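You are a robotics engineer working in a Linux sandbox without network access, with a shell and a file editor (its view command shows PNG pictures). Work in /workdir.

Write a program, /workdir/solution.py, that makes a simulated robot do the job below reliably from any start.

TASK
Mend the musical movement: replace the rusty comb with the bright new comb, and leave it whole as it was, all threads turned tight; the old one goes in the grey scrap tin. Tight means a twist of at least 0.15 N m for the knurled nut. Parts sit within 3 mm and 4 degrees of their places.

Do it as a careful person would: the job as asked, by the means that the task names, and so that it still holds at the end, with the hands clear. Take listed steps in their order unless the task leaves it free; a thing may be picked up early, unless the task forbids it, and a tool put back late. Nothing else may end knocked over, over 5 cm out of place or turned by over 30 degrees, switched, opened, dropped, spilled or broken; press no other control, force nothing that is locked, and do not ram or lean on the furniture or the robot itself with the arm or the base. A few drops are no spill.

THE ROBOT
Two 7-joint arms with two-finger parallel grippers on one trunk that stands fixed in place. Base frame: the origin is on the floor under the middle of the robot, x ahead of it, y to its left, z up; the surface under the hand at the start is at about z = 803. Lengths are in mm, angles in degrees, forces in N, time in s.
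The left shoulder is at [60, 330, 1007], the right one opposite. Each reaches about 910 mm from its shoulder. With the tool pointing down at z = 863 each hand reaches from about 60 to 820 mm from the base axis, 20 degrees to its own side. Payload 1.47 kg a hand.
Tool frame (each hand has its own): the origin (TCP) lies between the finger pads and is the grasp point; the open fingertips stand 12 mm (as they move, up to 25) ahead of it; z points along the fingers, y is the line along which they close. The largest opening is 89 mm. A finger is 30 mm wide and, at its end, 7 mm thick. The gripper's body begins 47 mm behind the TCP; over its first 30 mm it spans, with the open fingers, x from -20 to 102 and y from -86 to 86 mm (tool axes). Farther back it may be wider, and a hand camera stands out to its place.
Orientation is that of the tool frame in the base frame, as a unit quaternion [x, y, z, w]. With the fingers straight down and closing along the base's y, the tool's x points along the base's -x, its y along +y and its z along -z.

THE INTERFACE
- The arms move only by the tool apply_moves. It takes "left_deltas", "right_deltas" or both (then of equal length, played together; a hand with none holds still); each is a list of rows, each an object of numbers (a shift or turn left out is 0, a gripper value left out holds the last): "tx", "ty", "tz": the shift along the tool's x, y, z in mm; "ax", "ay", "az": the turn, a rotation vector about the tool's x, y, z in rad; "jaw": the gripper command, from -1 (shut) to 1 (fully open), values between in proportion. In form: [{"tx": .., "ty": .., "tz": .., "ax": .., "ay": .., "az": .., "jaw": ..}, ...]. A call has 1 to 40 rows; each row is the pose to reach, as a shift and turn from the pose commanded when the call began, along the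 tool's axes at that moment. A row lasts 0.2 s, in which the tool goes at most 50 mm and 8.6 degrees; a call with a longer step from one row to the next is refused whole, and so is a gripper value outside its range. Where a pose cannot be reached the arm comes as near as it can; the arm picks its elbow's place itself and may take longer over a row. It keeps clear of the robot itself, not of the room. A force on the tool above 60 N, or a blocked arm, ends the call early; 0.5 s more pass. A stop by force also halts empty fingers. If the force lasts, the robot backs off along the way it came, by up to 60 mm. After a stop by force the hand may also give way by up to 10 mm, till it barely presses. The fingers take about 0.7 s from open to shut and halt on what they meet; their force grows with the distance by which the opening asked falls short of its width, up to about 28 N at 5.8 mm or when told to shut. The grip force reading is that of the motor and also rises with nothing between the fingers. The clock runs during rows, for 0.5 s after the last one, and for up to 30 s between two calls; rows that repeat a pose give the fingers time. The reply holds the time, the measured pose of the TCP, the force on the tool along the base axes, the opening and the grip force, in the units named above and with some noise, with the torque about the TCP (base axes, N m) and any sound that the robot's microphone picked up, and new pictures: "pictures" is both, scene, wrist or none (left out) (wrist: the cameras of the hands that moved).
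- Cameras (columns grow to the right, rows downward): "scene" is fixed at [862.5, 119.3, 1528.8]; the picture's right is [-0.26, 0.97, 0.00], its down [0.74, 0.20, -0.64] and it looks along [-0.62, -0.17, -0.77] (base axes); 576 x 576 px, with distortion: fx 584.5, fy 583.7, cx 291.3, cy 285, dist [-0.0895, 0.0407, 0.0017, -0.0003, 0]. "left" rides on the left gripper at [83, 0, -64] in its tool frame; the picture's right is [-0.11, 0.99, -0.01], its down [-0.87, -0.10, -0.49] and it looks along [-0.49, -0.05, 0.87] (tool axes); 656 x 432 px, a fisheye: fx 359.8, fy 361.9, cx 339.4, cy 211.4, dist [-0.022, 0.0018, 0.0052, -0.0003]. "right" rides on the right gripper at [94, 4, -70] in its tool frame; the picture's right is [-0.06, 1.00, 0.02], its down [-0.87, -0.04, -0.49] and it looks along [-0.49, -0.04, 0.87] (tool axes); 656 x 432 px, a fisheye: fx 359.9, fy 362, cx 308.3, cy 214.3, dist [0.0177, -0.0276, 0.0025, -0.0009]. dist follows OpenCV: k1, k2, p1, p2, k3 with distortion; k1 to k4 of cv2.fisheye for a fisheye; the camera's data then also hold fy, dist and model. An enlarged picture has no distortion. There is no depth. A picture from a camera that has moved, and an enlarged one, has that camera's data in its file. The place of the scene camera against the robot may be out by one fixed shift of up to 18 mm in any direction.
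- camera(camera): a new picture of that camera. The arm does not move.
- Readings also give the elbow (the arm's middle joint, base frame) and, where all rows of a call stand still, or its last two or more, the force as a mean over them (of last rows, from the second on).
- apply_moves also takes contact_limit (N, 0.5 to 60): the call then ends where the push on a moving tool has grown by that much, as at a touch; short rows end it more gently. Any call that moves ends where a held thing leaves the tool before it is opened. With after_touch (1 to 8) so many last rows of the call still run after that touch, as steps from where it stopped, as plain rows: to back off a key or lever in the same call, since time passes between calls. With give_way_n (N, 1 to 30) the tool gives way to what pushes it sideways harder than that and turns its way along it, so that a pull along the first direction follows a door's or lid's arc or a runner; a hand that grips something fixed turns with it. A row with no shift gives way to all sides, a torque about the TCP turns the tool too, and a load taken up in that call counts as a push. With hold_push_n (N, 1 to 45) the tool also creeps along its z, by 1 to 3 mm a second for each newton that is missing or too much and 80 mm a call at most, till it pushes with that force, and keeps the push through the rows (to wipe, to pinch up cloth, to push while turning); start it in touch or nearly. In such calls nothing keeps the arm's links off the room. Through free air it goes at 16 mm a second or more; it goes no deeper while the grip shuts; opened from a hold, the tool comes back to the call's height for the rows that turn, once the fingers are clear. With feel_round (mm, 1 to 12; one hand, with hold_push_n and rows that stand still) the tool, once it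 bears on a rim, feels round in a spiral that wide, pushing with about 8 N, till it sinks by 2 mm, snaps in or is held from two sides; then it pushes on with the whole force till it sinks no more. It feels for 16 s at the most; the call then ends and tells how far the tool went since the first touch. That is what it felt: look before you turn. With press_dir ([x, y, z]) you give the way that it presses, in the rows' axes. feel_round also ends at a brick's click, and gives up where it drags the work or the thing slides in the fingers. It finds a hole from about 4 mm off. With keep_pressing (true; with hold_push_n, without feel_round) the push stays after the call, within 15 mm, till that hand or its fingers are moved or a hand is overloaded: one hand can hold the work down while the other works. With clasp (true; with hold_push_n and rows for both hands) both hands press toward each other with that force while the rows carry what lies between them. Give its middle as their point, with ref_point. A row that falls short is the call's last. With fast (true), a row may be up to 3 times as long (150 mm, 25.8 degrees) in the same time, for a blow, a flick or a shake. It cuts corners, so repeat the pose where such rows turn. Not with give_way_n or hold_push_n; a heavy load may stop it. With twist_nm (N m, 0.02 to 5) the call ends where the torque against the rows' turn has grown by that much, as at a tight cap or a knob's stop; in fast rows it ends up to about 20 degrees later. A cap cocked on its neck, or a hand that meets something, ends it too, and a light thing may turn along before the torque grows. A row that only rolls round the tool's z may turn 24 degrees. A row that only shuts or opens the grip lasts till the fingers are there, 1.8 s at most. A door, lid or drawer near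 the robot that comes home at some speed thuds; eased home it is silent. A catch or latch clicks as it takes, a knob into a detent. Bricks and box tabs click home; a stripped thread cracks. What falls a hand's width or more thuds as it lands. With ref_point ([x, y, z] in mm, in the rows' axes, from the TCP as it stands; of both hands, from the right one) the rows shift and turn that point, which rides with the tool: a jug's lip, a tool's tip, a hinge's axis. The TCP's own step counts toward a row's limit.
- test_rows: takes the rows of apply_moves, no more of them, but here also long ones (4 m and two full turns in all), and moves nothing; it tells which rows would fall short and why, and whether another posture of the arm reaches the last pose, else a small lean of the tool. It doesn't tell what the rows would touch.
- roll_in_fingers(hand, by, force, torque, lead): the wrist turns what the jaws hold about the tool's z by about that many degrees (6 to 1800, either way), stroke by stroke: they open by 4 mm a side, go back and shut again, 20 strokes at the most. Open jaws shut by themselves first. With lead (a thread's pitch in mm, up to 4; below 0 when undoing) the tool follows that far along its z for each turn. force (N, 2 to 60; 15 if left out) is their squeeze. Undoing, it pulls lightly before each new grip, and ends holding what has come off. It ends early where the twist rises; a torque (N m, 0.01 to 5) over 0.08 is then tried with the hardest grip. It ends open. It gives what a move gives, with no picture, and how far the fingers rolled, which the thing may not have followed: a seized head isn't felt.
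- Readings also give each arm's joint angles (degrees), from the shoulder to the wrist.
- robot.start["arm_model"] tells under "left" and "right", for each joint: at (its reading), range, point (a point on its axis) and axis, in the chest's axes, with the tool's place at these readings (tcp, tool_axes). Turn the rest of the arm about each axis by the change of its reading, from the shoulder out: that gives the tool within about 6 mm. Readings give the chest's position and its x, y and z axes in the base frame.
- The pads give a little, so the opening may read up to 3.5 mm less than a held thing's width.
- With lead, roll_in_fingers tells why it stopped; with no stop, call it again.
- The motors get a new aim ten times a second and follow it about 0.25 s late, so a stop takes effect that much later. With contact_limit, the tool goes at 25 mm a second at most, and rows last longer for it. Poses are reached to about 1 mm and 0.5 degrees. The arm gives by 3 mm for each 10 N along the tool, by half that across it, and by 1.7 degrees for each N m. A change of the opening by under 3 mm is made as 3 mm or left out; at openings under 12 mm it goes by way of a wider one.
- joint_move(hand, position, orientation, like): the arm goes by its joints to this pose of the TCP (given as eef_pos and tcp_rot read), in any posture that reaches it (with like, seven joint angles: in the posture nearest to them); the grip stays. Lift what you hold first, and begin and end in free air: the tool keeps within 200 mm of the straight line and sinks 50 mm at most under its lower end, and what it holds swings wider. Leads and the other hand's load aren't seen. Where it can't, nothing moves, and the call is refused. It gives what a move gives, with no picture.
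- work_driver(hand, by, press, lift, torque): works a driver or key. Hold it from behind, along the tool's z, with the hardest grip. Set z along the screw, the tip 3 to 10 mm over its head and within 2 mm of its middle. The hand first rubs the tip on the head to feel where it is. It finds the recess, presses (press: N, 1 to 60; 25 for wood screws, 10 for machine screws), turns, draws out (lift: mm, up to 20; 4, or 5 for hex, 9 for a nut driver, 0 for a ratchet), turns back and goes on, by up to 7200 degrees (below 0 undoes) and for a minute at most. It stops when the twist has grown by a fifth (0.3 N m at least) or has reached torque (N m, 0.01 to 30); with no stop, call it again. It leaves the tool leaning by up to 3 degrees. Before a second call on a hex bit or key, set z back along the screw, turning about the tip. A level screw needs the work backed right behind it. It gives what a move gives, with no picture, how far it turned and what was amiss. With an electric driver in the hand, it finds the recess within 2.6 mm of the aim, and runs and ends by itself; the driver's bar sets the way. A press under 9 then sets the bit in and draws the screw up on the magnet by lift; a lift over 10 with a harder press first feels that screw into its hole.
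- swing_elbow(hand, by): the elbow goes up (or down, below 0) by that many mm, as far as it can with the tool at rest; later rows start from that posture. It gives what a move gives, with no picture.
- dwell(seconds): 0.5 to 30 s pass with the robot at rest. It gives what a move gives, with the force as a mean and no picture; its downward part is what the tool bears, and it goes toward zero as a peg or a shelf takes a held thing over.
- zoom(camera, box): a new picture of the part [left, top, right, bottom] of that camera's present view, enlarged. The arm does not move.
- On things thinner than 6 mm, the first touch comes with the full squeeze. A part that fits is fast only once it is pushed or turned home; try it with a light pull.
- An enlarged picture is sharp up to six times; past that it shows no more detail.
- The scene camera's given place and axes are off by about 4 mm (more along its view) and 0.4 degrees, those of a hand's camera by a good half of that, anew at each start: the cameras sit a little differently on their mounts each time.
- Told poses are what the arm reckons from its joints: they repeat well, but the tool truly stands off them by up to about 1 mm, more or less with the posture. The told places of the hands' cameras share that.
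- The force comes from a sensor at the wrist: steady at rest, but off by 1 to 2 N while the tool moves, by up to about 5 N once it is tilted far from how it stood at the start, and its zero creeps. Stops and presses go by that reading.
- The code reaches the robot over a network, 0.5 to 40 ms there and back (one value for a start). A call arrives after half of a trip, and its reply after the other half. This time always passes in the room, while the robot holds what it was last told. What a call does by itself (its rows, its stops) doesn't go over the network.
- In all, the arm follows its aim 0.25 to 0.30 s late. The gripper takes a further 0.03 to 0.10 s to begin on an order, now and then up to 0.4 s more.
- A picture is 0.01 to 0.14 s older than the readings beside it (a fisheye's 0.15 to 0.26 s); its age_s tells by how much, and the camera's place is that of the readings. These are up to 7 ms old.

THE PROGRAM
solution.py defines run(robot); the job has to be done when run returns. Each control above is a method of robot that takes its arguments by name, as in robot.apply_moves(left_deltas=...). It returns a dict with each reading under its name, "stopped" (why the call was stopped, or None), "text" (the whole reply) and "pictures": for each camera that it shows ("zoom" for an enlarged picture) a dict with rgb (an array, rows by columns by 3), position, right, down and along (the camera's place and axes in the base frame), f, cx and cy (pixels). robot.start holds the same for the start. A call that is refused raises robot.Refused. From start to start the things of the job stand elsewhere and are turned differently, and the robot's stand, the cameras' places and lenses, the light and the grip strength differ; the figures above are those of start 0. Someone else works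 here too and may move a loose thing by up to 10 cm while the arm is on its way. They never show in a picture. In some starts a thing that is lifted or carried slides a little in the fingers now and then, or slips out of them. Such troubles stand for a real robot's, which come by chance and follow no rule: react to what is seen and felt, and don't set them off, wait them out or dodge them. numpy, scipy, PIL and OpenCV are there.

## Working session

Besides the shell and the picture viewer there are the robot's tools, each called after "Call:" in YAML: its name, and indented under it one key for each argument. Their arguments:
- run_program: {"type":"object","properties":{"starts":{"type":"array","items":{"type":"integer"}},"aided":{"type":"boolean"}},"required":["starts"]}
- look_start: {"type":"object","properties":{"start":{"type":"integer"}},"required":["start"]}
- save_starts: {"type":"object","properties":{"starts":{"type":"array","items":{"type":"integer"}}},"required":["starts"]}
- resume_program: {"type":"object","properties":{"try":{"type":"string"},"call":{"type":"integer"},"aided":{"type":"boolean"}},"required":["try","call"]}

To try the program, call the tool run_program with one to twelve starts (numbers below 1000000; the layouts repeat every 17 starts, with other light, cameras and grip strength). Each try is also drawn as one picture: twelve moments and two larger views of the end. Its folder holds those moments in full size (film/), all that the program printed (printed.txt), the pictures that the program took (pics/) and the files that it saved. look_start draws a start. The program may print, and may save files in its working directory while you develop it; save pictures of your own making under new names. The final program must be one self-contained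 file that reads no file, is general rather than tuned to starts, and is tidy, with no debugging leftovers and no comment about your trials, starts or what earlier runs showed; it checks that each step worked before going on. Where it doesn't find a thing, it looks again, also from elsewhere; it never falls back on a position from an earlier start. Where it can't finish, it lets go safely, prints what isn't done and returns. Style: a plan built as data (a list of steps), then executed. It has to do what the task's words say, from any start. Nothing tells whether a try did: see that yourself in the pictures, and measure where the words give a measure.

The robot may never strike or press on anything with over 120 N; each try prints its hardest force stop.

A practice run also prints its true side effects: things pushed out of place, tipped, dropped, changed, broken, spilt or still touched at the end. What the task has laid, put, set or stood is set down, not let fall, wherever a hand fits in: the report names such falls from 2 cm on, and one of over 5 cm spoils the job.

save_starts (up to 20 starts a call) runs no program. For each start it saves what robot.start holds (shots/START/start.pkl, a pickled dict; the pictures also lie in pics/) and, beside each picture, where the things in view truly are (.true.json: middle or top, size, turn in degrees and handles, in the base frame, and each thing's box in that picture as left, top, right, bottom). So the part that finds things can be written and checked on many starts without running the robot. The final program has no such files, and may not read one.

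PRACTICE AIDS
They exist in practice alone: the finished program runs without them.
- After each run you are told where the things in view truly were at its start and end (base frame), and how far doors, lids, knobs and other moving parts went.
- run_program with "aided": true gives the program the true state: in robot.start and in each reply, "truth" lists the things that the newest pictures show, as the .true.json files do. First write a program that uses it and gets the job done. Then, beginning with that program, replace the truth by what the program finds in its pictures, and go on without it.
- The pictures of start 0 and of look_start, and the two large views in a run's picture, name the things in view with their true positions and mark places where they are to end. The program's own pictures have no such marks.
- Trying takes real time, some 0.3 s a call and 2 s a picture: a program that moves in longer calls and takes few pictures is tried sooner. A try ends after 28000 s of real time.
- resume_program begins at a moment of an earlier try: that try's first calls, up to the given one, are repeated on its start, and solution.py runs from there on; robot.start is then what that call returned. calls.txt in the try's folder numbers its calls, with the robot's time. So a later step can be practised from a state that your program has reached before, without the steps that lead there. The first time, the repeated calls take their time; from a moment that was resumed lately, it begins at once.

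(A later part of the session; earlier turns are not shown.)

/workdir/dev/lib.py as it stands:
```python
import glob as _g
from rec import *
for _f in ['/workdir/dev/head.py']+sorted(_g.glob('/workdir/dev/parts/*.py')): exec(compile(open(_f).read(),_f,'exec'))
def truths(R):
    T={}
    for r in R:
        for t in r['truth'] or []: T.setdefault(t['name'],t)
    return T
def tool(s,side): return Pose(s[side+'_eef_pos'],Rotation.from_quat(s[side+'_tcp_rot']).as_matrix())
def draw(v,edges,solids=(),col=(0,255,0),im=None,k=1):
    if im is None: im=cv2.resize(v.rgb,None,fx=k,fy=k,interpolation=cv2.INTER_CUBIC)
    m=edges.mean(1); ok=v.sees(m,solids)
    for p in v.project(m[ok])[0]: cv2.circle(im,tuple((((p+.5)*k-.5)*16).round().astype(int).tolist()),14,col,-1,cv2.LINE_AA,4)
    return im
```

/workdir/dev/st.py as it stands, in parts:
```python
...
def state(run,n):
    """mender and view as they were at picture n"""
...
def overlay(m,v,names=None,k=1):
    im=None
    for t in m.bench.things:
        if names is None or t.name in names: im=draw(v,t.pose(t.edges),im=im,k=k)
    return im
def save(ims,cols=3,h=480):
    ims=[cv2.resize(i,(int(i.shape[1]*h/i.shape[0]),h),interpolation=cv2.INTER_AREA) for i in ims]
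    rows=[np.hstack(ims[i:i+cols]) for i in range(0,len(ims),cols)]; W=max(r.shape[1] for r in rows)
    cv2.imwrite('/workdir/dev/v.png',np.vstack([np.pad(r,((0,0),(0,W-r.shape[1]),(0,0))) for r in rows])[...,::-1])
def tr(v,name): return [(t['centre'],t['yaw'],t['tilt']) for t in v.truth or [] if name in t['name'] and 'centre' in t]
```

```bash
cd /workdir/dev; cat parts/80_mender.py
```

```text
# ----------------------------------------------------------------- the work

SURVEY_ROUNDS = (((440, 100), (750, 100), (720, 320), (470, 320)),
                 ((330, 40), (600, 20), (620, 480), (330, 480)))
PITCH, STROKE, ENTRY = 0.8, 264.0, 14.0
TIGHT, SURELY_TIGHT = 0.165, 0.21     # N m, with a margin for the noise of the reading
FEELING_ROUND = ((0, 0), (-1, 0), (1, 0), (0, 1.2), (0, -1.2), (-2.2, 0), (2.2, 0),
                 (1.5, 1.5), (-1.5, -1.5), (1.5, -1.5), (-1.5, 1.5))
NUT_BIAS = -0.6                       # along the tool's x: a nut finds its stud best from that side


class Mender:
    """The skills that the steps of the plan call on."""

    def __init__(self, robot):
        self.arms = [Arm(robot, side) for side in ("left", "right")]
        self.bench = Bench()

    # Moving about

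    def use(self, arm):
        for other in self.arms:
            if other is not arm:
                other.rest()
        arm.get_ready()

    def nearest_arm(self, point):
        return min(self.arms, key=lambda arm: (not arm.held, np.linalg.norm(point - arm.shoulder)))

    def travel(self, arm, goal):
        """Brings the hand and its load to a pose, or as near above it as the things there allow."""
        self.use(arm)
        table, relief = self.bench.table, self.bench.relief(12)
        load = [arm.held.local(lattice(arm.held.limits, 13))] if arm.held else []
        points = np.concatenate([hand_points(arm.opening), *load])
        way = [arm.aim] + arm.line(arm.aim, goal, 22)
        gaps = [table.clearance(relief, np.concatenate([pose(points), arm.wrist_points(pose)])) for pose in way]
        needs = np.array([pose.p[2] + max(0, 12 - gap) for pose, gap in zip(way, gaps)])
        arch = np.minimum(np.maximum.accumulate(needs), np.maximum.accumulate(needs[::-1])[::-1])
        way = [pose.at_height(z) for pose, z in zip(way, ndimage.maximum_filter1d(arch, 3))]
        way = [arm.aim] + [arm.drawn_in(pose, FULL_STRETCH + 3) for pose in
                           (way[0], *way, way[-1], *[goal.at_height(needs[-1])] * 3)]
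        arm.follow([pose for a, b in zip(way, way[1:]) for pose in arm.line(a, b, 30)])

    def rise(self, arm):
        self.use(arm)
        self.travel(arm, arm.aim)

    # Looking

    def overlook(self, arm, point, radius):
        """A view from higher up of the table around a point."""
        point = np.array([point[0], point[1], self.bench.table.z])
        pose = Pose(point + UP * 190, arm.aim.R) if arm.held else arm.facing(point, 300)
        self.travel(arm, arm.drawn_in(pose))
        return arm.look(point + grid([-radius, radius], [-radius, radius], [20]))

    def look_round(self, part, point, radius, least_fit):
        """Looks from three sides for a part near a point; tells whether it is there."""
        table, arm, views = self.bench.table, self.nearest_arm(point), []
        point, span = np.array([point[0], point[1], table.z]), radius + 0.7 * part.limits[1, 0]
        for roll, lean in ((0, 30), (-90, 0), (90, 0)):
            self.travel(arm, arm.drawn_in(arm.facing(point + UP * 25, 280 if part.shape is COVER else 220, roll, lean)))
            arm.set_jaws(FULL_OPENING)
            views.append(arm.look(point + grid([-span, span], [-span, span], [0, 60])))
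        self.bench.look_closer(views, self.bench.movement, LYING)
        return self.bench.recognise_tumbled(views, part, point, radius, least_fit)

    def stations(self, point):
        """Points on the table around a point, the nearest first."""
        table = self.bench.table
        points = point + sorted(grid(range(-300, 301, 150), range(-300, 301, 150), [0]), key=np.linalg.norm)[:21]
        far = np.min([np.linalg.norm((points - arm.shoulder)[:, :2], axis=1) for arm in self.arms], 0)
        return points[(table.at(table.inland, points) > -70) & (far < 950) & (points[:, 0] > 200)]

    def search_level(self, thing, stations):
        """Looks for a thing that stands on the table; tells whether it is found."""
        bench, yaw = self.bench, thing.pose.yaw
        for point in stations:
            view = self.overlook(self.nearest_arm(point), point, 110 + 0.6 * thing.limits[1, 0])
            if bench.recognise(view, thing, [level([*point[:2], bench.table.z], yaw)], 125,
                               60 if thing is bench.movement else 180):
                return True
        return False

    def search(self, thing):
        """Looks for a thing that is not where it was, in widening steps."""
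        stations, is_part = self.stations(thing.middle), thing.name in self.bench.parts
        if not thing.lost and self.search_level(thing, stations[:1] if is_part else stations):
            return
        last_seen = thing.pose, thing.carrier
        for point in stations if is_part else []:
            glimpsed = self.look_round(thing, point, 100, CLEAR_FIT - 0.05)
            thing.lost = not (glimpsed and self.look_round(thing, thing.middle, 28, CLEAR_FIT))
            if not thing.lost:
                return
            thing.rest_at(*last_seen)
        raise Trouble(f"the {thing.name} is not to be seen")

    def find_if_lost(self, thing):
        if thing.lost and thing.carrier not in self.arms:
            self.search(thing)

    def locate(self, arm, thing):
        """Looks at a thing from where the hand is; tells whether it is seen there, else searches for it."""
        bench = self.bench
        base = thing.carrier or thing
        view = arm.look(base.surroundings(18))
        if not bench.recognise(view, base):
            self.search(base)
        elif base is thing:
            return not bench.is_overturned(view, thing)
        elif bench.recognise_seated(view, thing):
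            return True
        else:
            thing.lost = True
            self.search(thing)
        return False

    def survey(self):
        bench, comb, views = self.bench, self.bench.parts["new comb"], []
        for stations in SURVEY_ROUNDS:
            for arm in self.arms:
                self.use(arm)
                arm.set_jaws(FULL_OPENING)
                shots = []
                for x, y in stations:
                    arm.move(arm.drawn_in(arm.facing([x, y * arm.outward, ROUGH_TABLE_HEIGHT], 430)))
                    shots.append((arm.look(), arm.pose))
                views += arm.calibrate(*zip(*shots))
            if all(bench.discover(views, thing, ROUGH_TABLE_HEIGHT) for thing in (bench.tin, comb)):
                z = 0.3 * bench.triangulate(views, bench.tin) + 0.7 * bench.triangulate(views, comb)
                if bench.discover(views, bench.movement, z):
                    bench.table = Table(views, z, (bench.movement, bench.tin, comb))
                    return bench.lay_table_at(z)
        raise Trouble("the movement, the new comb and the tin are not all to be seen")

    def touch_table(self):
        bench, probe = self.bench, Thing("fingertip", NUT)
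        choice = Room(bench, probe).choose(self.arms, usual_grips(probe)[:1], bench.free_spots(probe))
        if not choice:
            raise Trouble("no bare table is within reach")
        arm, grip, spot = choice
        arm.set_jaws(15)
        self.travel(arm, (spot @ grip.tool).shifted(UP * 18))
        if not arm.bear_on(arm.pose.p[2] - tips_ahead(15) - bench.table.z + 12):
            bench.table.shun(spot.p, 70)
            raise Trouble("the table is not where it seemed to be")
        bench.lay_table_at(arm.pose.p[2] - tips_ahead(arm.opening))

    def measure_movement(self):
        movement = self.bench.movement
        for offset in ([0, 0, 0], [-40, 0, 0], [0, 40, 0]):
            view = self.overlook(self.nearest_arm(movement.pose.p), movement.pose.p + offset, 125)
            if self.bench.measure_movement(view):
                return
        raise Trouble("the movement is not seen clearly")

    # Taking and putting

    def hover(self, arm, thing, grip):
        """Brings open fingers over a thing."""
        self.use(arm)
        arm.set_jaws(grip.opening)
        tool = thing.pose @ grip.tool
        self.travel(arm, tool.shifted(way_out(tool) * ENTRY))

    def still_there(self, arm, thing):
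        expected = thing.pose
        return self.locate(arm, thing) and expected.distance_to(thing.pose) < 8

    def line_up(self, arm, tool, tolerance):
        above = tool.at_height(arm.aim.p[2])
        arm.move(above)
        arm.settle(above, tolerance)

    def reach_down(self, arm, thing, grip):
        """Lowers the fingers to their place at a thing, which counts as missed until they hold it; gives that pose."""
        tool, arm.grip = thing.pose @ grip.tool, grip
        entry = tool.shifted(way_out(tool) * ENTRY)
        self.bench.misses.append(tool)
        self.line_up(arm, entry, 0.45 if thing.lost else 1.0)
        trim = arm.aim.p[2] - arm.pose.p[2]
        if arm.feel_along([entry.shifted(UP * trim), tool.shifted(UP * trim)], 4):
            if arm.pose.p[2] > tool.p[2] + 2.5:
                raise Trouble(f"the fingers met something on their way to the {thing.name}")
            tool = tool.at_height(max(tool.p[2], arm.pose.p[2] + 0.6))
        arm.settle(tool, 0.6)
        return tool

    def close_on(self, arm, thing, grip):
        """Lowers the fingers around a thing and shuts them; gives the tool's pose."""
        tool = self.reach_down(arm, thing, grip)
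        self.shut_on(arm, thing)
        self.bench.misses.pop()
        return tool

    def shut_on(self, arm, thing):
        arm.idle_twist = arm.reading("moment")[2]
        arm.set_jaws(0)
        if not max(1.5, arm.grip.width - 3.5) < arm.opening < arm.grip.width + 2.5:
            raise Trouble(f"the fingers did not close on the {thing.name}")

    def lift(self, arm, thing):
        """Draws a gripped thing gently up, until it is clear of what is under and beside it."""
        table = self.bench.table
        thing.rest_at(thing.pose, arm)
        arm.held = thing
        if not thing.lost:
            self.bench.look_closer([arm.look(thing.surroundings(14))], thing, JUST_GRIPPED)
        relief = self.bench.relief(2, strangers=False)
        for _ in range(6):
            if not arm.feel(UP * max(1, 5 - table.clearance(relief, thing.pose(lattice(thing.limits, 4)))), 7, 3):
                return
        raise Trouble(f"the {thing.name} does not come free")

    def plan_pick(self, thing, goals):
        """The arm and the usual grip with which a thing can go straight to one of the goals, or None."""
        self.find_if_lost(thing)
        room = Room(self.bench, thing)
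        grips = room.usual_grips()
        return room.choose(self.arms, grips, goals(thing)) if grips else None

    def retrieve(self, thing, goals, either_way=False):
        """Picks a thing up however it lies, and sets it down at a goal, as nearly upright as can be.

        Where the fingers have no room around it, they push it into the open instead.
        """
        room = Room(self.bench, thing)
        way = room.way_up()
        choice = room.any_grip(self.arms, way, goals(thing), either_way, 1.0)
        push = None if choice else room.any_push(self.arms)
        if push:
            return self.push(thing, *push)
        choice = choice or room.any_grip(self.arms, way, goals(thing), either_way, 2.5)
        thing.lost = True
        if not choice:
            raise Trouble(f"the {thing.name} lies where the fingers cannot take it")
        arm, grip = choice
        steps = [thing.pose.inverse() @ pose @ grip.tool for pose in way]
        self.hover(arm, thing, grip)
        self.bench.look_closer([arm.look(thing.surroundings(14))], thing, SEEN_AGAIN)
        self.close_on(arm, thing, grip)
        for step in steps:
            arm.feel_along([thing.pose @ step], 8)
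        thing.rest_at(arm.pose @ grip.tool.inverse())
        self.lift(arm, thing)
        self.set_down(arm, goals, either_way)

    def push(self, thing, arm, grip, stroke):
        """Pushes a thing along with shut fingers, and looks what has moved."""
        thing.lost = True
        self.hover(arm, thing, grip)
        self.reach_down(arm, thing, grip)
        arm.feel(stroke, 4)
        arm.feel(-2 * unit(stroke), 4)
        self.release(arm)
        self.search(self.bench.movement)
        self.search(thing)

    def take(self, thing, goals):
        """Picks a thing up for these goals; it goes by way of a free spot where its usual grip cannot do."""
        for _ in range(8):
            if thing.carrier in self.arms:
                arm = thing.carrier
                if not thing.lost and Room(self.bench, thing).choose([arm], [present_grip(arm)], goals(thing)):
                    return arm
                self.set_down(arm, self.halfway)
            choice = self.plan_pick(thing, goals) or self.plan_pick(thing, self.halfway)
            if not choice:
                self.retrieve(thing, self.halfway)
                continue
            arm, grip, _ = choice
            self.hover(arm, thing, grip)
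            if self.still_there(arm, thing):
                self.close_on(arm, thing, grip)
                self.lift(arm, thing)
        raise Trouble(f"the {thing.name} cannot be brought to its place")

    def halfway(self, thing):
        """Free spots that cost the less, the better both arms reach them."""
        return [(R, points, costs + 5 * np.maximum(
            0, np.max([np.linalg.norm((points - arm.shoulder)[:, :2], axis=1) for arm in self.arms], 0) - 660))
            for R, points, costs in self.bench.free_spots(thing)]

    def carry_over(self, arm, goals):
        """Brings a held thing over the best of the goals, and gives that one."""
        choice = Room(self.bench, arm.held).choose([arm], [present_grip(arm)], goals)
        if not choice:
            raise Trouble(f"no place for the {arm.held.name} is within reach")
        _, grip, goal = choice
        self.travel(arm, goal @ grip.tool)
        return goal

    def carry_over_seat(self, arm):
        """Brings a held part over its seat, with its grip and the movement seen afresh; gives the seat."""
        bench, part, movement, just_found = self.bench, arm.held, self.bench.movement, False
        for _ in range(5):
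            seat, expected = self.carry_over(arm, bench.seats(part)), movement.pose
            if not bench.recognise_held(arm.look(part.surroundings(14)), part):
                part.lost = True
                raise Trouble(f"the {part.name} is not seen clearly between the fingers")
            if not (bench.recognise(arm.look(movement.surroundings(14)), movement) or just_found):
                self.search(movement)
                just_found = True
            elif expected.distance_to(movement.pose) < 10:
                return movement.pose @ expected.inverse() @ seat
        raise Trouble("the movement is not seen under the hand")

    def lower(self, arm, goal, tolerance=1.5):
        """Lowers the held thing until it bears on something; gives its height over the goal."""
        thing = arm.held
        self.line_up(arm, goal @ thing.local.inverse(), tolerance)
        under_hand = arm.pose(hand_points(arm.opening))[:, 2].min() - self.bench.table.z
        met = arm.bear_on(max(thing.pose.p[2] - goal.p[2], under_hand * thing.lost) + 5)
        return thing.pose.p[2] - goal.p[2] if met else -np.inf

    def release(self, arm):
        """Opens the fingers and draws them away."""
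        arm.set_jaws(arm.grip.opening)
        arm.grip = None
        if way_out(arm.aim)[2] < 0.99:
            arm.feel(way_out(arm.aim) * 2 * ENTRY, 8, 4)
        self.rise(arm)

    def let_go(self, arm, pose, carrier=None):
        thing, arm.held = arm.held, None
        thing.rest_at(pose, carrier)
        self.release(arm)

    def set_down(self, arm, goals, either_way=False):
        """Sets a held thing down at one of the goals and looks how it lies."""
        thing = arm.held
        turns = attitudes(thing, present_grip(arm), either_way) if thing.lost else [(0, np.eye(3))]
        for _ in range(4):
            goal = self.carry_over(arm, tipped(goals(thing), thing, turns))
            height = self.lower(arm, goal)
            if -np.inf < height < (24 if thing.lost else 14):
                if thing.lost:
                    self.let_go(arm, goal)
                    return self.search(thing)
                self.let_go(arm, level([*goal.p[:2], thing.corners(goal)[:, 2].min()], goal.yaw))
                return self.locate(arm, thing)
            self.bench.table.shun(goal.p, 30 if height > 0 else 70 + thing.limits[1, 1])
        raise Trouble(f"no firm place is found for the {thing.name}")

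    # Turning the nuts

    def over_nut(self, nut, roll):
        """The arm for a nut on its stud, and the tool's pose that grips it."""
        arm = self.nearest_arm(nut.pose.p)
        return arm, downward(nut.pose.p + UP * (NUT.grip[0] + tips_ahead(nut.width)), arm.bearing(nut.pose.p) + roll)

    def grip_nut(self, nut, roll):
        for _ in range(5):
            arm, tool = self.over_nut(nut, roll)
            if arm.stretch(tool.shifted(UP * 25)) > FULL_STRETCH + 3:
                raise Trouble(f"the {nut.name} is out of reach")
            grip = Grip(nut.pose.inverse() @ tool, nut.width, NUT.grip[2])
            self.hover(arm, nut, grip)
            if self.still_there(arm, nut):
                return arm, self.close_on(arm, nut, grip)
        raise Trouble(f"the {nut.name} is not seen under the fingers")

    def regrip(self, arm, nut, tool):
        arm.set_jaws(nut.width + 9)
        back = arm.screwing(arm.roll(tool) - arm.roll(arm.aim), 23.5, 0)
        arm.follow(back + arm.line(back[-1], tool, 5))
        arm.settle(tool, 0.7)
        self.shut_on(arm, nut)

    def draw_nearer(self):
        """Slides the movement by its nearer nut until both studs are within easy reach."""
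        bench = self.bench
        for _ in range(4):
            reaches = []
            for nut in (part for part in bench.carried_by(bench.movement) if part.shape is NUT):
                arm, tool = self.over_nut(nut, 0)
                reaches.append((arm.stretch(tool.shifted(UP * 30)), arm, nut))
            stretch, far_arm, far_nut = max(reaches, key=first)
            if stretch < FULL_STRETCH - 4:
                return
            arm, _ = self.grip_nut(min(reaches, key=first)[2], 0)
            arm.feel(unit((far_arm.shoulder - far_nut.pose.p) * [1, 1, 0]) * min(25, stretch - EASY_STRETCH + 8), 20)
            self.release(arm)
            self.locate(arm, bench.movement)
        raise Trouble("the movement cannot be brought within reach")

    def unscrew(self, name):
        nut = self.bench.parts[name]
        if nut.carrier is not self.bench.movement:
            return
        self.draw_nearer()
        arm, tool = self.grip_nut(nut, -STROKE / 2)
        arm.move(arm.aim.shifted(-UP * 3))        # pressed down, the movement does not turn along
        arm.follow(arm.screwing(48, 6, PITCH))
        arm.move(arm.aim.shifted(UP * 3))
        for _ in range(14):
            arm.follow(arm.screwing(STROKE / 2 - arm.roll(arm.aim), 23.5, PITCH), twist_nm=0.16)
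            end = arm.aim
            if not arm.feel(UP * 4, 3, 0.6):
                nut.rest_at(nut.pose.at_height(arm.pose.p[2] - tips_ahead(nut.width) - NUT.grip[0]), nut.carrier)
                return self.lift(arm, nut)
            arm.move(end)
            tool = tool.at_height(end.p[2])
            self.regrip(arm, nut, tool)
        raise Trouble(f"the {name} does not come off")

    def tighten(self, name):
        nut, movement = self.bench.parts[name], self.bench.movement
        arm, tool = self.grip_nut(nut, STROKE / 2)
        lowest, twist = tool.p[2] - nut.local.p[2] + nut.seat.p[2], None
        for _ in range(14):
            arm.move(arm.aim.shifted(-UP))
            seated = arm.play(arm.screwing(-STROKE / 2 - arm.roll(arm.aim), 12, PITCH), twist_nm=0.07)
            tool = tool.at_height(max(lowest, tool.p[2] - PITCH * STROKE / 360))
            self.regrip(arm, nut, tool)
            twist = self.pull_tight(arm) if seated else None
            if twist is not None:
                nut.rest_at(movement.pose @ nut.seat, movement)
                break
        self.release(arm)
        if twist is None or twist < TIGHT:
            raise Trouble(f"the {name} does not come tight")
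        if self.locate(arm, nut) and nut.local.p[2] > nut.seat.p[2] + 2:
            raise Trouble(f"the {name} is fast but not down on the bar")

    def pull_tight(self, arm):
        """Turns a seated nut on in small steps, pressing the movement down so that it stays put.

        It ends when the twist is high enough or has had time to get there; gives that twist,
        or None if the nut still runs freely.
        """
        twists, highest, firm_steps = [0.0] * 3, 0.0, 0
        arm.move(arm.aim.shifted(-UP * 5))
        for _ in range(40):
            arm.follow(arm.screwing(-2.5, 2.5, PITCH))
            twists.append(arm.reading("moment")[2] - arm.idle_twist)
            highest = max(highest, np.mean(twists[-4:]))
            firm_steps += highest > 0.12
            if highest >= SURELY_TIGHT or firm_steps > 9:
                break
        arm.move(arm.aim.shifted(UP * 5))
        return highest if firm_steps else None

    # Whole steps

    def parking(self, thing):
        """Free spots; a nut leaves the best one for the clamp bar, which needs more room."""
        bench, bar = self.bench, self.bench.parts["clamp bar"]
        spots, kept = bench.free_spots(thing), None
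        if thing.shape is NUT and bar.carrier:
            kept = Room(bench, bar).choose(self.arms, usual_grips(bar), bench.free_spots(bar))
        return [(R, points, costs + 300 * (outside(points, kept[2], bar.limits) < 50))
                for R, points, costs in spots] if kept else spots

    def set_aside(self, name):
        part = self.bench.parts[name]
        for _ in range(6):
            self.find_if_lost(part)
            if part.carrier:
                self.set_down(self.take(part, self.parking), self.parking)
            elif self.plan_pick(part, self.halfway):
                return
            else:
                self.retrieve(part, self.halfway)
        raise Trouble(f"the {name} does not come to stand on the table")

    def scrap(self, name):
        bench, comb = self.bench, self.bench.parts[name]
        for _ in range(5):
            at_hand = comb.carrier or self.plan_pick(comb, self.halfway)
            if comb.carrier not in self.arms:
                self.search(bench.tin)
                if bench.lies_in_tin(comb):
                    return
            if at_hand:
                arm = self.take(comb, bench.spots_in_tin)
                self.carry_over(arm, bench.spots_in_tin(comb))
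                self.locate(arm, bench.tin)
                self.set_down(arm, bench.spots_in_tin)
            else:
                self.retrieve(comb, lambda thing: bench.spots_in_tin(thing) + [
                    (R, points, costs + 600) for R, points, costs in self.halfway(thing)], either_way=True)
        raise Trouble(f"the {name} does not lie in the tin")

    def seat(self, arm):
        """Lowers a held part onto its seat, feeling round where it does not go down at once."""
        part, movement = arm.held, self.bench.movement
        home = {NUT: 7.0, COVER: 4.5}.get(part.shape, 4.0)
        for offset in np.add(FEELING_ROUND, [NUT_BIAS * (part.shape is NUT), 0]):
            seat = self.carry_over_seat(arm)
            height = self.lower(arm, seat.shifted(arm.aim.R @ [*offset, 0] * [1, 1, 0]), 0.45)
            stud_tops = movement.pose.p[2] + STUD_TOP * part.scale[2]
            if part.shape not in (NUT, COVER) and height > home and part.pose.p[2] < stud_tops - 5:
                arm.bear_on(height + 2, 7)        # it is on the studs and rubs
                height = part.pose.p[2] - seat.p[2]
            if -4 < height < home:
                return self.let_go(arm, movement.pose @ part.seat, movement)
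            arm.feel(UP * max(4, stud_tops + 6 - part.pose.p[2]), 12, 3)
        raise Trouble(f"the {part.name} does not go down onto its seat")

    def fit(self, name):
        bench, part = self.bench, self.bench.parts[name]
        for _ in range(4):
            self.find_if_lost(part)
            if part.carrier is bench.movement and part.sits_true():
                return
            arm = self.take(part, bench.seats)
            self.seat(arm)
            if not self.locate(arm, part):
                part.lost = True
        raise Trouble(f"the {name} does not sit true")

    def withdraw(self):
        for arm in self.arms:
            arm.rest()

    def recover(self):
        """Frees the hands after something went wrong; what is still held stays in hand."""
        for arm in self.arms:
            if arm.grip and not arm.held:
                self.release(arm)
            elif self.bench.table and not arm.resting:
                self.rise(arm)

    def empty_hands(self):
        for arm in self.arms:
            if arm.held:
                self.set_down(arm, self.bench.free_spots)

    def open_hands(self):
        """Lowers what is still held onto whatever is under it, and lets go."""
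        for arm in self.arms:
            if arm.held:
                arm.bear_on(arm.pose.p[2] - self.bench.table.z)
                self.let_go(arm, arm.held.pose)
        self.recover()
```

```bash
cd /workdir/dev; cat parts/40_things.py parts/90_plan.py head.py; cat dsum.py; ls ../runs/039_start208 ../runs/039_start208/rec | tr '\n' ' '
```

```text
# ------------------------------------------------------------------- things
# Each shape has its origin in its underside and its length along x. The parts of the
# movement share one scale, which is measured at the start.

STUD_X, STUD_Y, STUD_TOP, AXLE = 26.65, -23.8, 68.0, (0, 18.9, 42.0)
COMB_SEAT, COMB_HEIGHT, BAR_HEIGHT, NUT_HEIGHT, COVER_SEAT = 39.0, 11.3, 7.6, 13.3, 21.8
BAR_SEAT, NUT_SEAT = COMB_SEAT + COMB_HEIGHT, COMB_SEAT + COMB_HEIGHT + BAR_HEIGHT
STEEL, BRASS, RUST = (-0.33, 1.0), (-9.0, -0.3), (-2.0, -0.1)     # ranges of log(blue / red)


@dataclass(eq=False)
class Shape:
    edges: np.ndarray       # what it is recognised by while it lies upright
    boxes: list             # the room that it takes
    faces: list             # its plain faces, each a normal and some points
    hue: tuple              # what the uppermost of them looks like
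    period: float           # it looks the same when turned by this much
    grip: tuple = ()        # height of the fingertips, width between the pads, opening to come with
    low_edges: tuple = ()   # further edges, which help once it has tumbled
    tumbles: tuple = ()     # pitches and rolls at which it may come to lie
    holds: tuple = ()       # other ways to grip it: a middle, and the span from pad to pad
    twins: str = ""         # it looks the same after half a turn about each of these axes
    clear: bool = False     # whether the first box can be seen through


def holes(z, radius):
    return np.concatenate([circle(x, 0, z, radius, 14) for x in (-STUD_X, STUD_X)])


def sides(limits):
    """The plain parts of the six sides of a block with holes for the studs."""
    faces = []
    for axis, end in grid(range(3), [0, 1]).astype(int):
        patch = limits + [[2], [-2]]
        patch[:, axis] = limits[end, axis]
        points = lattice(patch, 4)
        faces.append(((2 * end - 1) * np.eye(3)[axis], points[abs(abs(points[:, 0]) - STUD_X) > 5]))
    return faces


def rings(*heights_and_radii):
    return np.concatenate([circle(0, 0, z, radius, 16)[:, 0] for z, radius in heights_and_radii])


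def drum(x0, x1, radius):
    """Boxes that make up something round on the cylinder's axle."""
    return [box(x0, x1, -y, y, -z, z) + AXLE for y, z in radius * np.array([[1, 0.4], [0.75, 0.75], [0.4, 1]])]


def holds_along(y, z, span):
    return [((x, y, z), span) for x in (0, -16, 16, -32, 32)]


def holds_around(z, width):
    return [((0, 0, z), turn("z", yaw) @ [width, 0, 0]) for yaw in range(0, 180, 15)]


def comb_shape(hue):
    def teeth(z):
        return [segment([-39, 30.5, z], [39, 30.5, z]), *(segment([x, 16, z], [x, 29, z], 2) for x in (-40.5, 40.5))]

    def back(z):
        return [rectangle(-41.65, 41.65, -10.35, 10.35, z, 3, 1), holes(z, 3.0)]

    boxes = [box(-41.7, 41.7, -10.35, 10.35, 0, COMB_HEIGHT), box(-40.5, 40.5, 10, 30.5, 1.6, 3.5)]
    return Shape(np.concatenate(back(COMB_HEIGHT) + teeth(3.5)), boxes, sides(boxes[0]), hue, 360, (4.2, 20.7, 32),
                 (*back(0), *teeth(1.6), uprights(41.65, 10.35, COMB_HEIGHT)),
                 (*grid(range(-27, 28, 9), range(0, 360, 18)), (-90, 0), (90, 0)),
                 (*holds_along(0, 7.5, (0, 20.7, 0)), *holds_along(10, 2.5, (0, 40.9, 0)), ((0, 0, 5.6), (83.3, 0, 0)),
                  *holds_along(-4, 5.65, (0, 0, COMB_HEIGHT)), *holds_along(24, 2.55, (0, 0, 1.9))))


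NUT = Shape(np.concatenate([circle(0, 0, NUT_HEIGHT, 11.2, 36), circle(0, 0, NUT_HEIGHT, 2.63, 18)]),
            [box(-10, 10, -10, 10, 4.3, NUT_HEIGHT), box(-5.5, 5.5, -5.5, 5.5, 0, 4.3)],
            [(UP, rings((NUT_HEIGHT, 5.5), (NUT_HEIGHT, 8.5))), (-UP, rings((4.3, 8.8), (0, 4.5)))], BRASS, 0,
            (3.0, 22.5, 34), (circle(0, 0, 4.3, 11.2, 36), circle(0, 0, 0, 6.3, 24), circle(0, 0, 0, 2.63, 31),
                              circle(0, 0, NUT_HEIGHT, 2.63, 13)),
            grid([0], range(0, 181, 15)),
            (*holds_around(8.8, 22.5), *holds_around(3.7, 12.6)[::2], ((0, 0, 6.65), (0, 0, NUT_HEIGHT))))
BAR = Shape(np.concatenate([rectangle(-37.9, 37.9, -7.6, 7.6, BAR_HEIGHT, 3, 1), holes(BAR_HEIGHT, 3.0)]),
            [box(-38, 38, -7.6, 7.6, 0, BAR_HEIGHT)], sides(box(-38, 38, -7.6, 7.6, 0, BAR_HEIGHT)), BRASS, 180,
            (0.8, 15.2, 27),
            (rectangle(-37.9, 37.9, -7.6, 7.6, 0, 3, 1), holes(0, 3.0), uprights(37.9, 7.6, BAR_HEIGHT)),
            (*grid(range(-45, 46, 9), range(-72, 91, 18)), (90, 0)),
            (*holds_along(0, 4, (0, 15.2, 0)), *holds_along(0, 3.8, (0, 0, BAR_HEIGHT)), ((0, 0, 4), (76, 0, 0))),
            "xyz")
COVER = Shape(np.concatenate([rectangle(-79.5 - w, 79.5 + w, -46.5 - w, 46.5 + w, z, 10, 4)
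                              for w in (-0.7, 0.7) for z in (1.7, 60.0)] + [circle(0, 0, 75.0, 9.9, 24)]),
              [box(-80, 80, -47, 47, 0, 61), box(-9, 9, -9, 9, 61, 76)],
              [(UP, grid([-4, 4], [-4, 4], [76]))], BRASS, 180, (64.0, 18.6, 38),
              (uprights(80, 47, 60, 10), circle(0, 0, 75.0, 9.9, 23)),
              grid(range(-35, 36, 7), range(-110, 111, 10)), holds_around(73, 18.6), "z", True)
MOVEMENT = Shape(np.concatenate([rectangle(-75.8, 75.8, -42.6, 42.6, 25.3, 4, 2),
                                 rectangle(-92.9, 92.9, -58.7, 58.7, 20.0, 8, 5)]),
                 [box(-93, 93, -59, 59, 0, 20), box(-76, 76, -43, 43, 20, 25.3), box(-38, 38, -32, -16, 25, COMB_SEAT),
                  *drum(-43, 43, 11.4), *drum(-68.5, -53, 15.2), box(57, 68, 16, 28, 25, 56),
                  *(box(side * 44, side * 52, 12.5, 25.3, 25, 48) for side in (-1, 1)),
                  *(box(x - 2, x + 2, STUD_Y - 2, STUD_Y + 2, COMB_SEAT, STUD_TOP) for x in (-STUD_X, STUD_X))],
                 [(UP, grid([-66, 66], [-34, -20, -6], [25.3]))], BRASS, 360)
TIN = Shape(np.concatenate([rectangle(-66.7 + w, 66.7 - w, -48.2 + w, 48.2 - w, 21, 6, 9) for w in (0, 2.8)]),
            [box(-68, 68, -50, 50, 0, 3), *(box(-68, 68, side * 44, side * 50, 0, 21) for side in (-1, 1)),
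             *(box(side * 62, side * 68, -50, 50, 0, 21) for side in (-1, 1))],
            [(UP, grid([-52, 0, 52], [-36, 36], [12]))], STEEL, 180)


class Thing:
    """A thing on the table, on its seat in the movement or in a hand."""

    def __init__(self, name, shape, seat=None):
        self.name, self.shape, self.seat_point = name, shape, seat
        self.scale, self.carrier, self.local, self.lost = np.ones(3), None, None, False

    @property
    def pose(self):
        return self.carrier.pose @ self.local if self.carrier else self.local

    @property
    def seat(self):
        return Pose(np.multiply(self.seat_point, self.scale))

    @property
    def edges(self):
        return self.shape.edges * self.scale

    @property
    def all_edges(self):
        return np.concatenate([self.shape.edges, *self.shape.low_edges]) * self.scale

    @property
    def width(self):
        return self.shape.grip[1] * self.scale[1]

    @property
    def limits(self):
        corners = np.concatenate(self.shape.boxes) * self.scale
        return np.array([corners.min(0), corners.max(0)])

    @property
    def middle(self):
        return self.pose(self.limits.mean(0))

    @property
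    def finger_room(self):
        span = self.shape.grip[2] / 2 + 12
        return box(-14, 14, -span, span, 0, 10)

    def sits_true(self):
        """Whether a part on the movement is well within the limits for its place."""
        return np.hypot(*(self.local.p - self.seat.p)[:2]) < 2.2 and abs(wrap(2 * self.local.yaw)) < 2 * 2.0

    def twin_nearest(self, pose):
        """Of the poses that look like this one, the one least turned from the last known."""
        centre = Pose(self.limits.mean(0))
        twins = [pose @ centre @ Pose(R=turn(axis, 180)) @ centre.inverse() for axis in self.shape.twins]
        return min([pose, *twins], key=self.pose.angle_to)

    def rest_at(self, pose, carrier=None):
        self.carrier, self.local = carrier, carrier.pose.inverse() @ pose if carrier else pose

    def solids(self, pose=None, opaque=False):
        return [(pose or self.pose, b * self.scale) for b in self.shape.boxes[int(opaque and self.shape.clear):]]

    def corners(self, pose=None):
        return np.concatenate([frame(grid(*b.T)) for frame, b in self.solids(pose)])

    def surroundings(self, margin):
        return self.pose(grid(*(self.limits + np.outer([-margin, margin], [1, 1, 0])).T))

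    def hue(self, view, pose):
        points = pose(max(self.shape.faces, key=lambda face: pose.R[2] @ face[0])[1] * self.scale)
        colours = view.colours(points[None])[0][view.sees(points)] + 0.02
        return np.median(np.log(colours[:, 2] / colours[:, 0])) if len(colours) else np.nan

    def has_its_hue(self, view, pose):
        low, high = self.shape.hue
        return low < self.hue(view, pose) < high


# ----------------------------------------------------------------- the plan

PLAN = [
    ("take the hands out of the way", Mender.withdraw),
    ("find the things on the table", Mender.survey),
    ("feel the height of the table", Mender.touch_table),
    ("measure the movement", Mender.measure_movement),
    ("take off the cover", Mender.set_aside, "cover"),
    ("undo the first nut", Mender.unscrew, "first nut"),
    ("set the first nut aside", Mender.set_aside, "first nut"),
    ("undo the second nut", Mender.unscrew, "second nut"),
    ("set the second nut aside", Mender.set_aside, "second nut"),
    ("take off the clamp bar", Mender.set_aside, "clamp bar"),
    ("put the rusty comb in the tin", Mender.scrap, "rusty comb"),
    ("fit the new comb", Mender.fit, "new comb"),
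    ("put the clamp bar back", Mender.fit, "clamp bar"),
    ("put the second nut on its stud", Mender.fit, "second nut"),
    ("tighten the second nut", Mender.tighten, "second nut"),
    ("put the first nut on its stud", Mender.fit, "first nut"),
    ("tighten the first nut", Mender.tighten, "first nut"),
    ("put the cover back", Mender.fit, "cover"),
    ("take the hands away", Mender.withdraw),
]
GIVING_UP = [
    ("set down what is held", Mender.empty_hands),
    ("let go", Mender.open_hands),
    ("take the hands away", Mender.withdraw),
]
ATTEMPTS = 7


def carry_out(robot, mender, title, skill, *arguments):
    """Tries one step a few times; tells whether it worked."""
    for attempt in range(ATTEMPTS):
        try:
            if attempt:
                mender.recover()
            skill(mender, *arguments)
            return True
        except (Trouble, robot.Refused, ValueError, cv2.error) as trouble:
            print(f"{title}: {trouble}")
    return False


def run(robot):
    mender = Mender(robot)
    for index, step in enumerate(PLAN):
        if not carry_out(robot, mender, *step):
            for last_step in GIVING_UP:
                carry_out(robot, mender, *last_step)
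            print("Not done:", "; ".join(title for title, *_ in PLAN[index:]))
            return
    print("The movement is mended.")
"""Mends the musical movement: the rusty comb goes into the scrap tin and the new one takes its place.

Things are found by fitting models of their edges to the pictures of the hand cameras; heights are found
by touch. The steps are listed in PLAN, at the end of the file.
"""

from dataclasses import dataclass, replace
from functools import lru_cache

import cv2
import numpy as np
from scipy import ndimage
from scipy.spatial.transform import Rotation
import sys,glob,re
for f in sorted(glob.glob(f'/workdir/runs/{sys.argv[1]}*/log.txt')):
    out=[]
    for l in open(f):
        n=l.split()[0]
        if 'DROP' in l: out.append(f'\n  {n} '+re.sub(r'\s+',' ',l[l.index('DROP'):].replace('at local','').replace('.','')))
        elif ' r28 ' in l: m=re.search(r'(True|False) r28 best (\S+).*L(\[.*?\])',l); out.append(m[3].replace(' ','')+m[2][1:] if m[1]=='True' else 'no28'+m[2][1:])
        elif ' False r100 ' in l: out.append('no'+re.search(r'best \d(\S+)',l)[1])
        elif ' any ' in l: m=re.search(r"w (\S+) .*way (\d) lee (\S+)'.* t(\d+)",l); out.append(f'g{m[1]}t{m[4]}'+('W' if m[2]!='0' else '')+('L' if m[3]!='1.0' else '') if m else 'nogrip')
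        elif ' push ' in l: out.append('nopush' if 'None' in l else 'PUSH')
        elif 'TROUBLE' in l and not ('slipped' in l and out and 'DROP' in out[-1]): out.append(f'!{n}'+l[l.index('TROUBLE')+7:].replace(' the','').rstrip()[:34])
        elif ' END ' in l: out.append('\n  END '+n)
    print(f.split('/')[-2],' '.join(out))
../runs/039_start208: calls.txt film film.png log.txt moves.txt pics printed.txt rec solution.py table.pkl  ../runs/039_start208/rec: 000.pkl 009.pkl 011.pkl 013.pkl 015.pkl 021.pkl 023.pkl 025.pkl 027.pkl 033.pkl 036.pkl 040.pkl 048.pkl 051.pkl 119.pkl 127.pkl 131.pkl 183.pkl 193.pkl 196.pkl 199.pkl 202.pkl 205.pkl 208.pkl 211.pkl 215.pkl 223.pkl 225.pkl 228.pkl 232.pkl 242.pkl 245.pkl 248.pkl 251.pkl 257.pkl 260.pkl 263.pkl 266.pkl 269.pkl 271.pkl 274.pkl 279.pkl 282.pkl 289.pkl 291.pkl 294.pkl 313.pkl 316.pkl 319.pkl 322.pkl 325.pkl 328.pkl 331.pkl 340.pkl 343.pkl 344.pkl 354.pkl 357.pkl 361.pkl 364.pkl 365.pkl 372.pkl 375.pkl 379.pkl 382.pkl 383.pkl 389.pkl 392.pkl 462.pkl 465.pkl 470.pkl 480.pkl 483.pkl 486.pkl 492.pkl 495.pkl 498.pkl 504.pkl 524.pkl 527.pkl 530.pkl 533.pkl 536.pkl 539.pkl 545.pkl 556.pkl 559.pkl 562.pkl 565.pkl 568.pkl 571.pkl 574.pkl 577.pkl 580.pkl 583.pkl 586.pkl 589.pkl 592.pkl 595.pkl 598.pkl 602.pkl 605.pkl 608.pkl 611.pkl 614.pkl 617.pkl 623.pkl 626.pkl 629.pkl 632.pkl 635.pkl 638.pkl 641.pkl 644.pkl 647.pkl 
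```

```bash
cd /workdir/dev; cp final_031.py ../solution.py; grep -E "^ *(49[0-9]|5[0-9][0-9]) " ../runs/039_start208/log.txt | cut -c1-220 | head -30; cat > x.py <<'E'
from st import *
ims=[]
for run,ns in (('039_start208',(533,536,539,545,556,559)),):
    for n in ns:
        m,a,v=state(run,n); print(n,tr(v,'nut'))
        ims.append(overlay(m,v,['first nut','second nut']))
save(ims,3,520)
E
python3 x.py
```

```text
498   see movement closer 0.81 (585.0 -211.6 794.5 y152.4 t0.0) hue -1.24  ERR -0.2 1.2 -0.5 y0 T0
498   see first nut True r28 best 0.65 up -1.00  L[56, -25, 39, -175, -1, 179] (545.4 -161.1 835.3 y-22.9 t1.3) hue -1.23  ERR 0.1 0.6 14.3 y-136 T180
498   any ('left', 'w 23.3 cost 182 block 64 way 0 lee 1.0', '(530.3 -154.5 847.3 y-20.9 t60.0)', [580, 603]) cpu 183
504   see first nut closer 0.65 (545.0 -161.6 835.5 y-22.9 t1.3) hue -1.25  ERR -0.7 -0.9 14.5 y-136 T180
511   grip first nut left 23.0 w 23.3 roll 24 tilt 60 stretch 441 dz 0.2
516   lower first nut 3.5 (503.7 -71.1 806.3 y92.4 t89.4) up -0.01 tool tilt 30
530   see movement closer 0.74 (585.3 -211.5 794.5 y152.5 t0.0) hue -1.16  ERR -0.1 0.8 -0.5 y0 T0
530   see first nut True r100 best 0.70 up 0.01  L[138, -80, 12, -152, 0, 90] (496.9 -71.8 806.5 y0.4 t89.6) hue -0.93  ERR 6.3 -3.4 13.5 y-180 T90
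539   see movement closer 0.00 (585.3 -211.5 794.5 y152.5 t0.0) hue nan  ERR -0.1 0.8 -0.5 y0 T0
539   see first nut True r28 best 0.70 up 0.00  L[138, -80, 12, -152, 0, 90] (496.8 -71.9 806.9 y0.4 t90.0) hue -1.03  ERR 6.3 -3.4 13.9 y-180 T90
539   any ('left', 'w 23.3 cost 9 block 0 way 0 lee 1.0', '(497.0 -86.0 825.8 y-89.6 t0.5)', [301, 420, 239]) cpu 198
545   see first nut closer 0.01 (496.8 -71.9 806.9 y0.4 t90.0) hue -0.57  ERR 44.5 -43.6 14.9 y-107 T90
548 TROUBLE the fingers did not close on the first nut
562   see movement closer 0.76 (585.2 -211.5 794.5 y152.4 t0.0) hue -1.16  ERR -0.1 0.9 -0.5 y0 T0
562   see first nut True r100 best 0.59 up 0.00  L[116, -142, 11, -46, 0, -90] (546.4 -25.3 806.3 y106.0 t89.8) hue -1.31  ERR -1.8 -6.4 14.3 y-1 T90
571   see movement closer 0.00 (585.2 -211.5 794.5 y152.4 t0.0) hue nan  ERR -0.0 0.9 -0.5 y0 T0
571   see first nut False r28 best 0.49 up 0.00  L[116, -142, 11, -46, 0, -90] (546.4 -25.3 806.3 y106.0 t89.8) hue -1.16  ERR -2.0 -6.3 14.3 y-1 T90
580   see movement closer 0.67 (586.2 -212.0 794.5 y152.4 t0.0) hue nan  ERR -0.9 0.5 -0.5 y0 T0
580   see first nut False r100 best 0.52 up 0.00  L[139, -80, 12, -152, 0, 90] (496.8 -71.9 806.9 y0.4 t90.0) hue -0.48  ERR -5.2 62.1 14.9 y-107 T90
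589   see movement closer 0.73 (584.8 -211.4 794.5 y152.5 t0.0) hue -1.19  ERR -0.1 1.3 -0.5 y1 T0
589   see first nut False r100 best 0.46 up 0.00  L[137, -80, 12, -152, 0, 90] (496.8 -71.9 806.9 y0.4 t90.0) hue -0.57  ERR -33.8 52.3 14.9 y-107 T90
598   see movement closer 0.64 (585.1 -211.2 794.5 y152.6 t0.0) hue -1.02  ERR 0.2 0.9 -0.5 y1 T0
598   see first nut False r100 best 0.44 up 0.00  L[137, -80, 12, -152, 0, 90] (496.8 -71.9 806.9 y0.4 t90.0) hue -0.50  ERR -24.2 57.4 14.9 y-107 T90
598 TROUBLE the first nut is not to be seen
533 [([621.0, -202.0, 861.0], -123.0, 0), ([497.0, -79.0, 806.0], -180.0, 90)]
536 [([621.0, -202.0, 861.0], -123.0, 0), ([497.0, -79.0, 806.0], -180.0, 90)]
539 [([621.0, -202.0, 861.0], -123.0, 0), ([497.0, -79.0, 806.0], -180.0, 90)]
545 [([621.0, -202.0, 861.0], -123.0, 0), ([540.0, -27.0, 806.0], 107.0, 90)]
556 [([621.0, -202.0, 861.0], -123.0, 0), ([540.0, -27.0, 806.0], 107.0, 90)]
559 [([621.0, -202.0, 861.0], -123.0, 0), ([540.0, -27.0, 806.0], 107.0, 90)]
```

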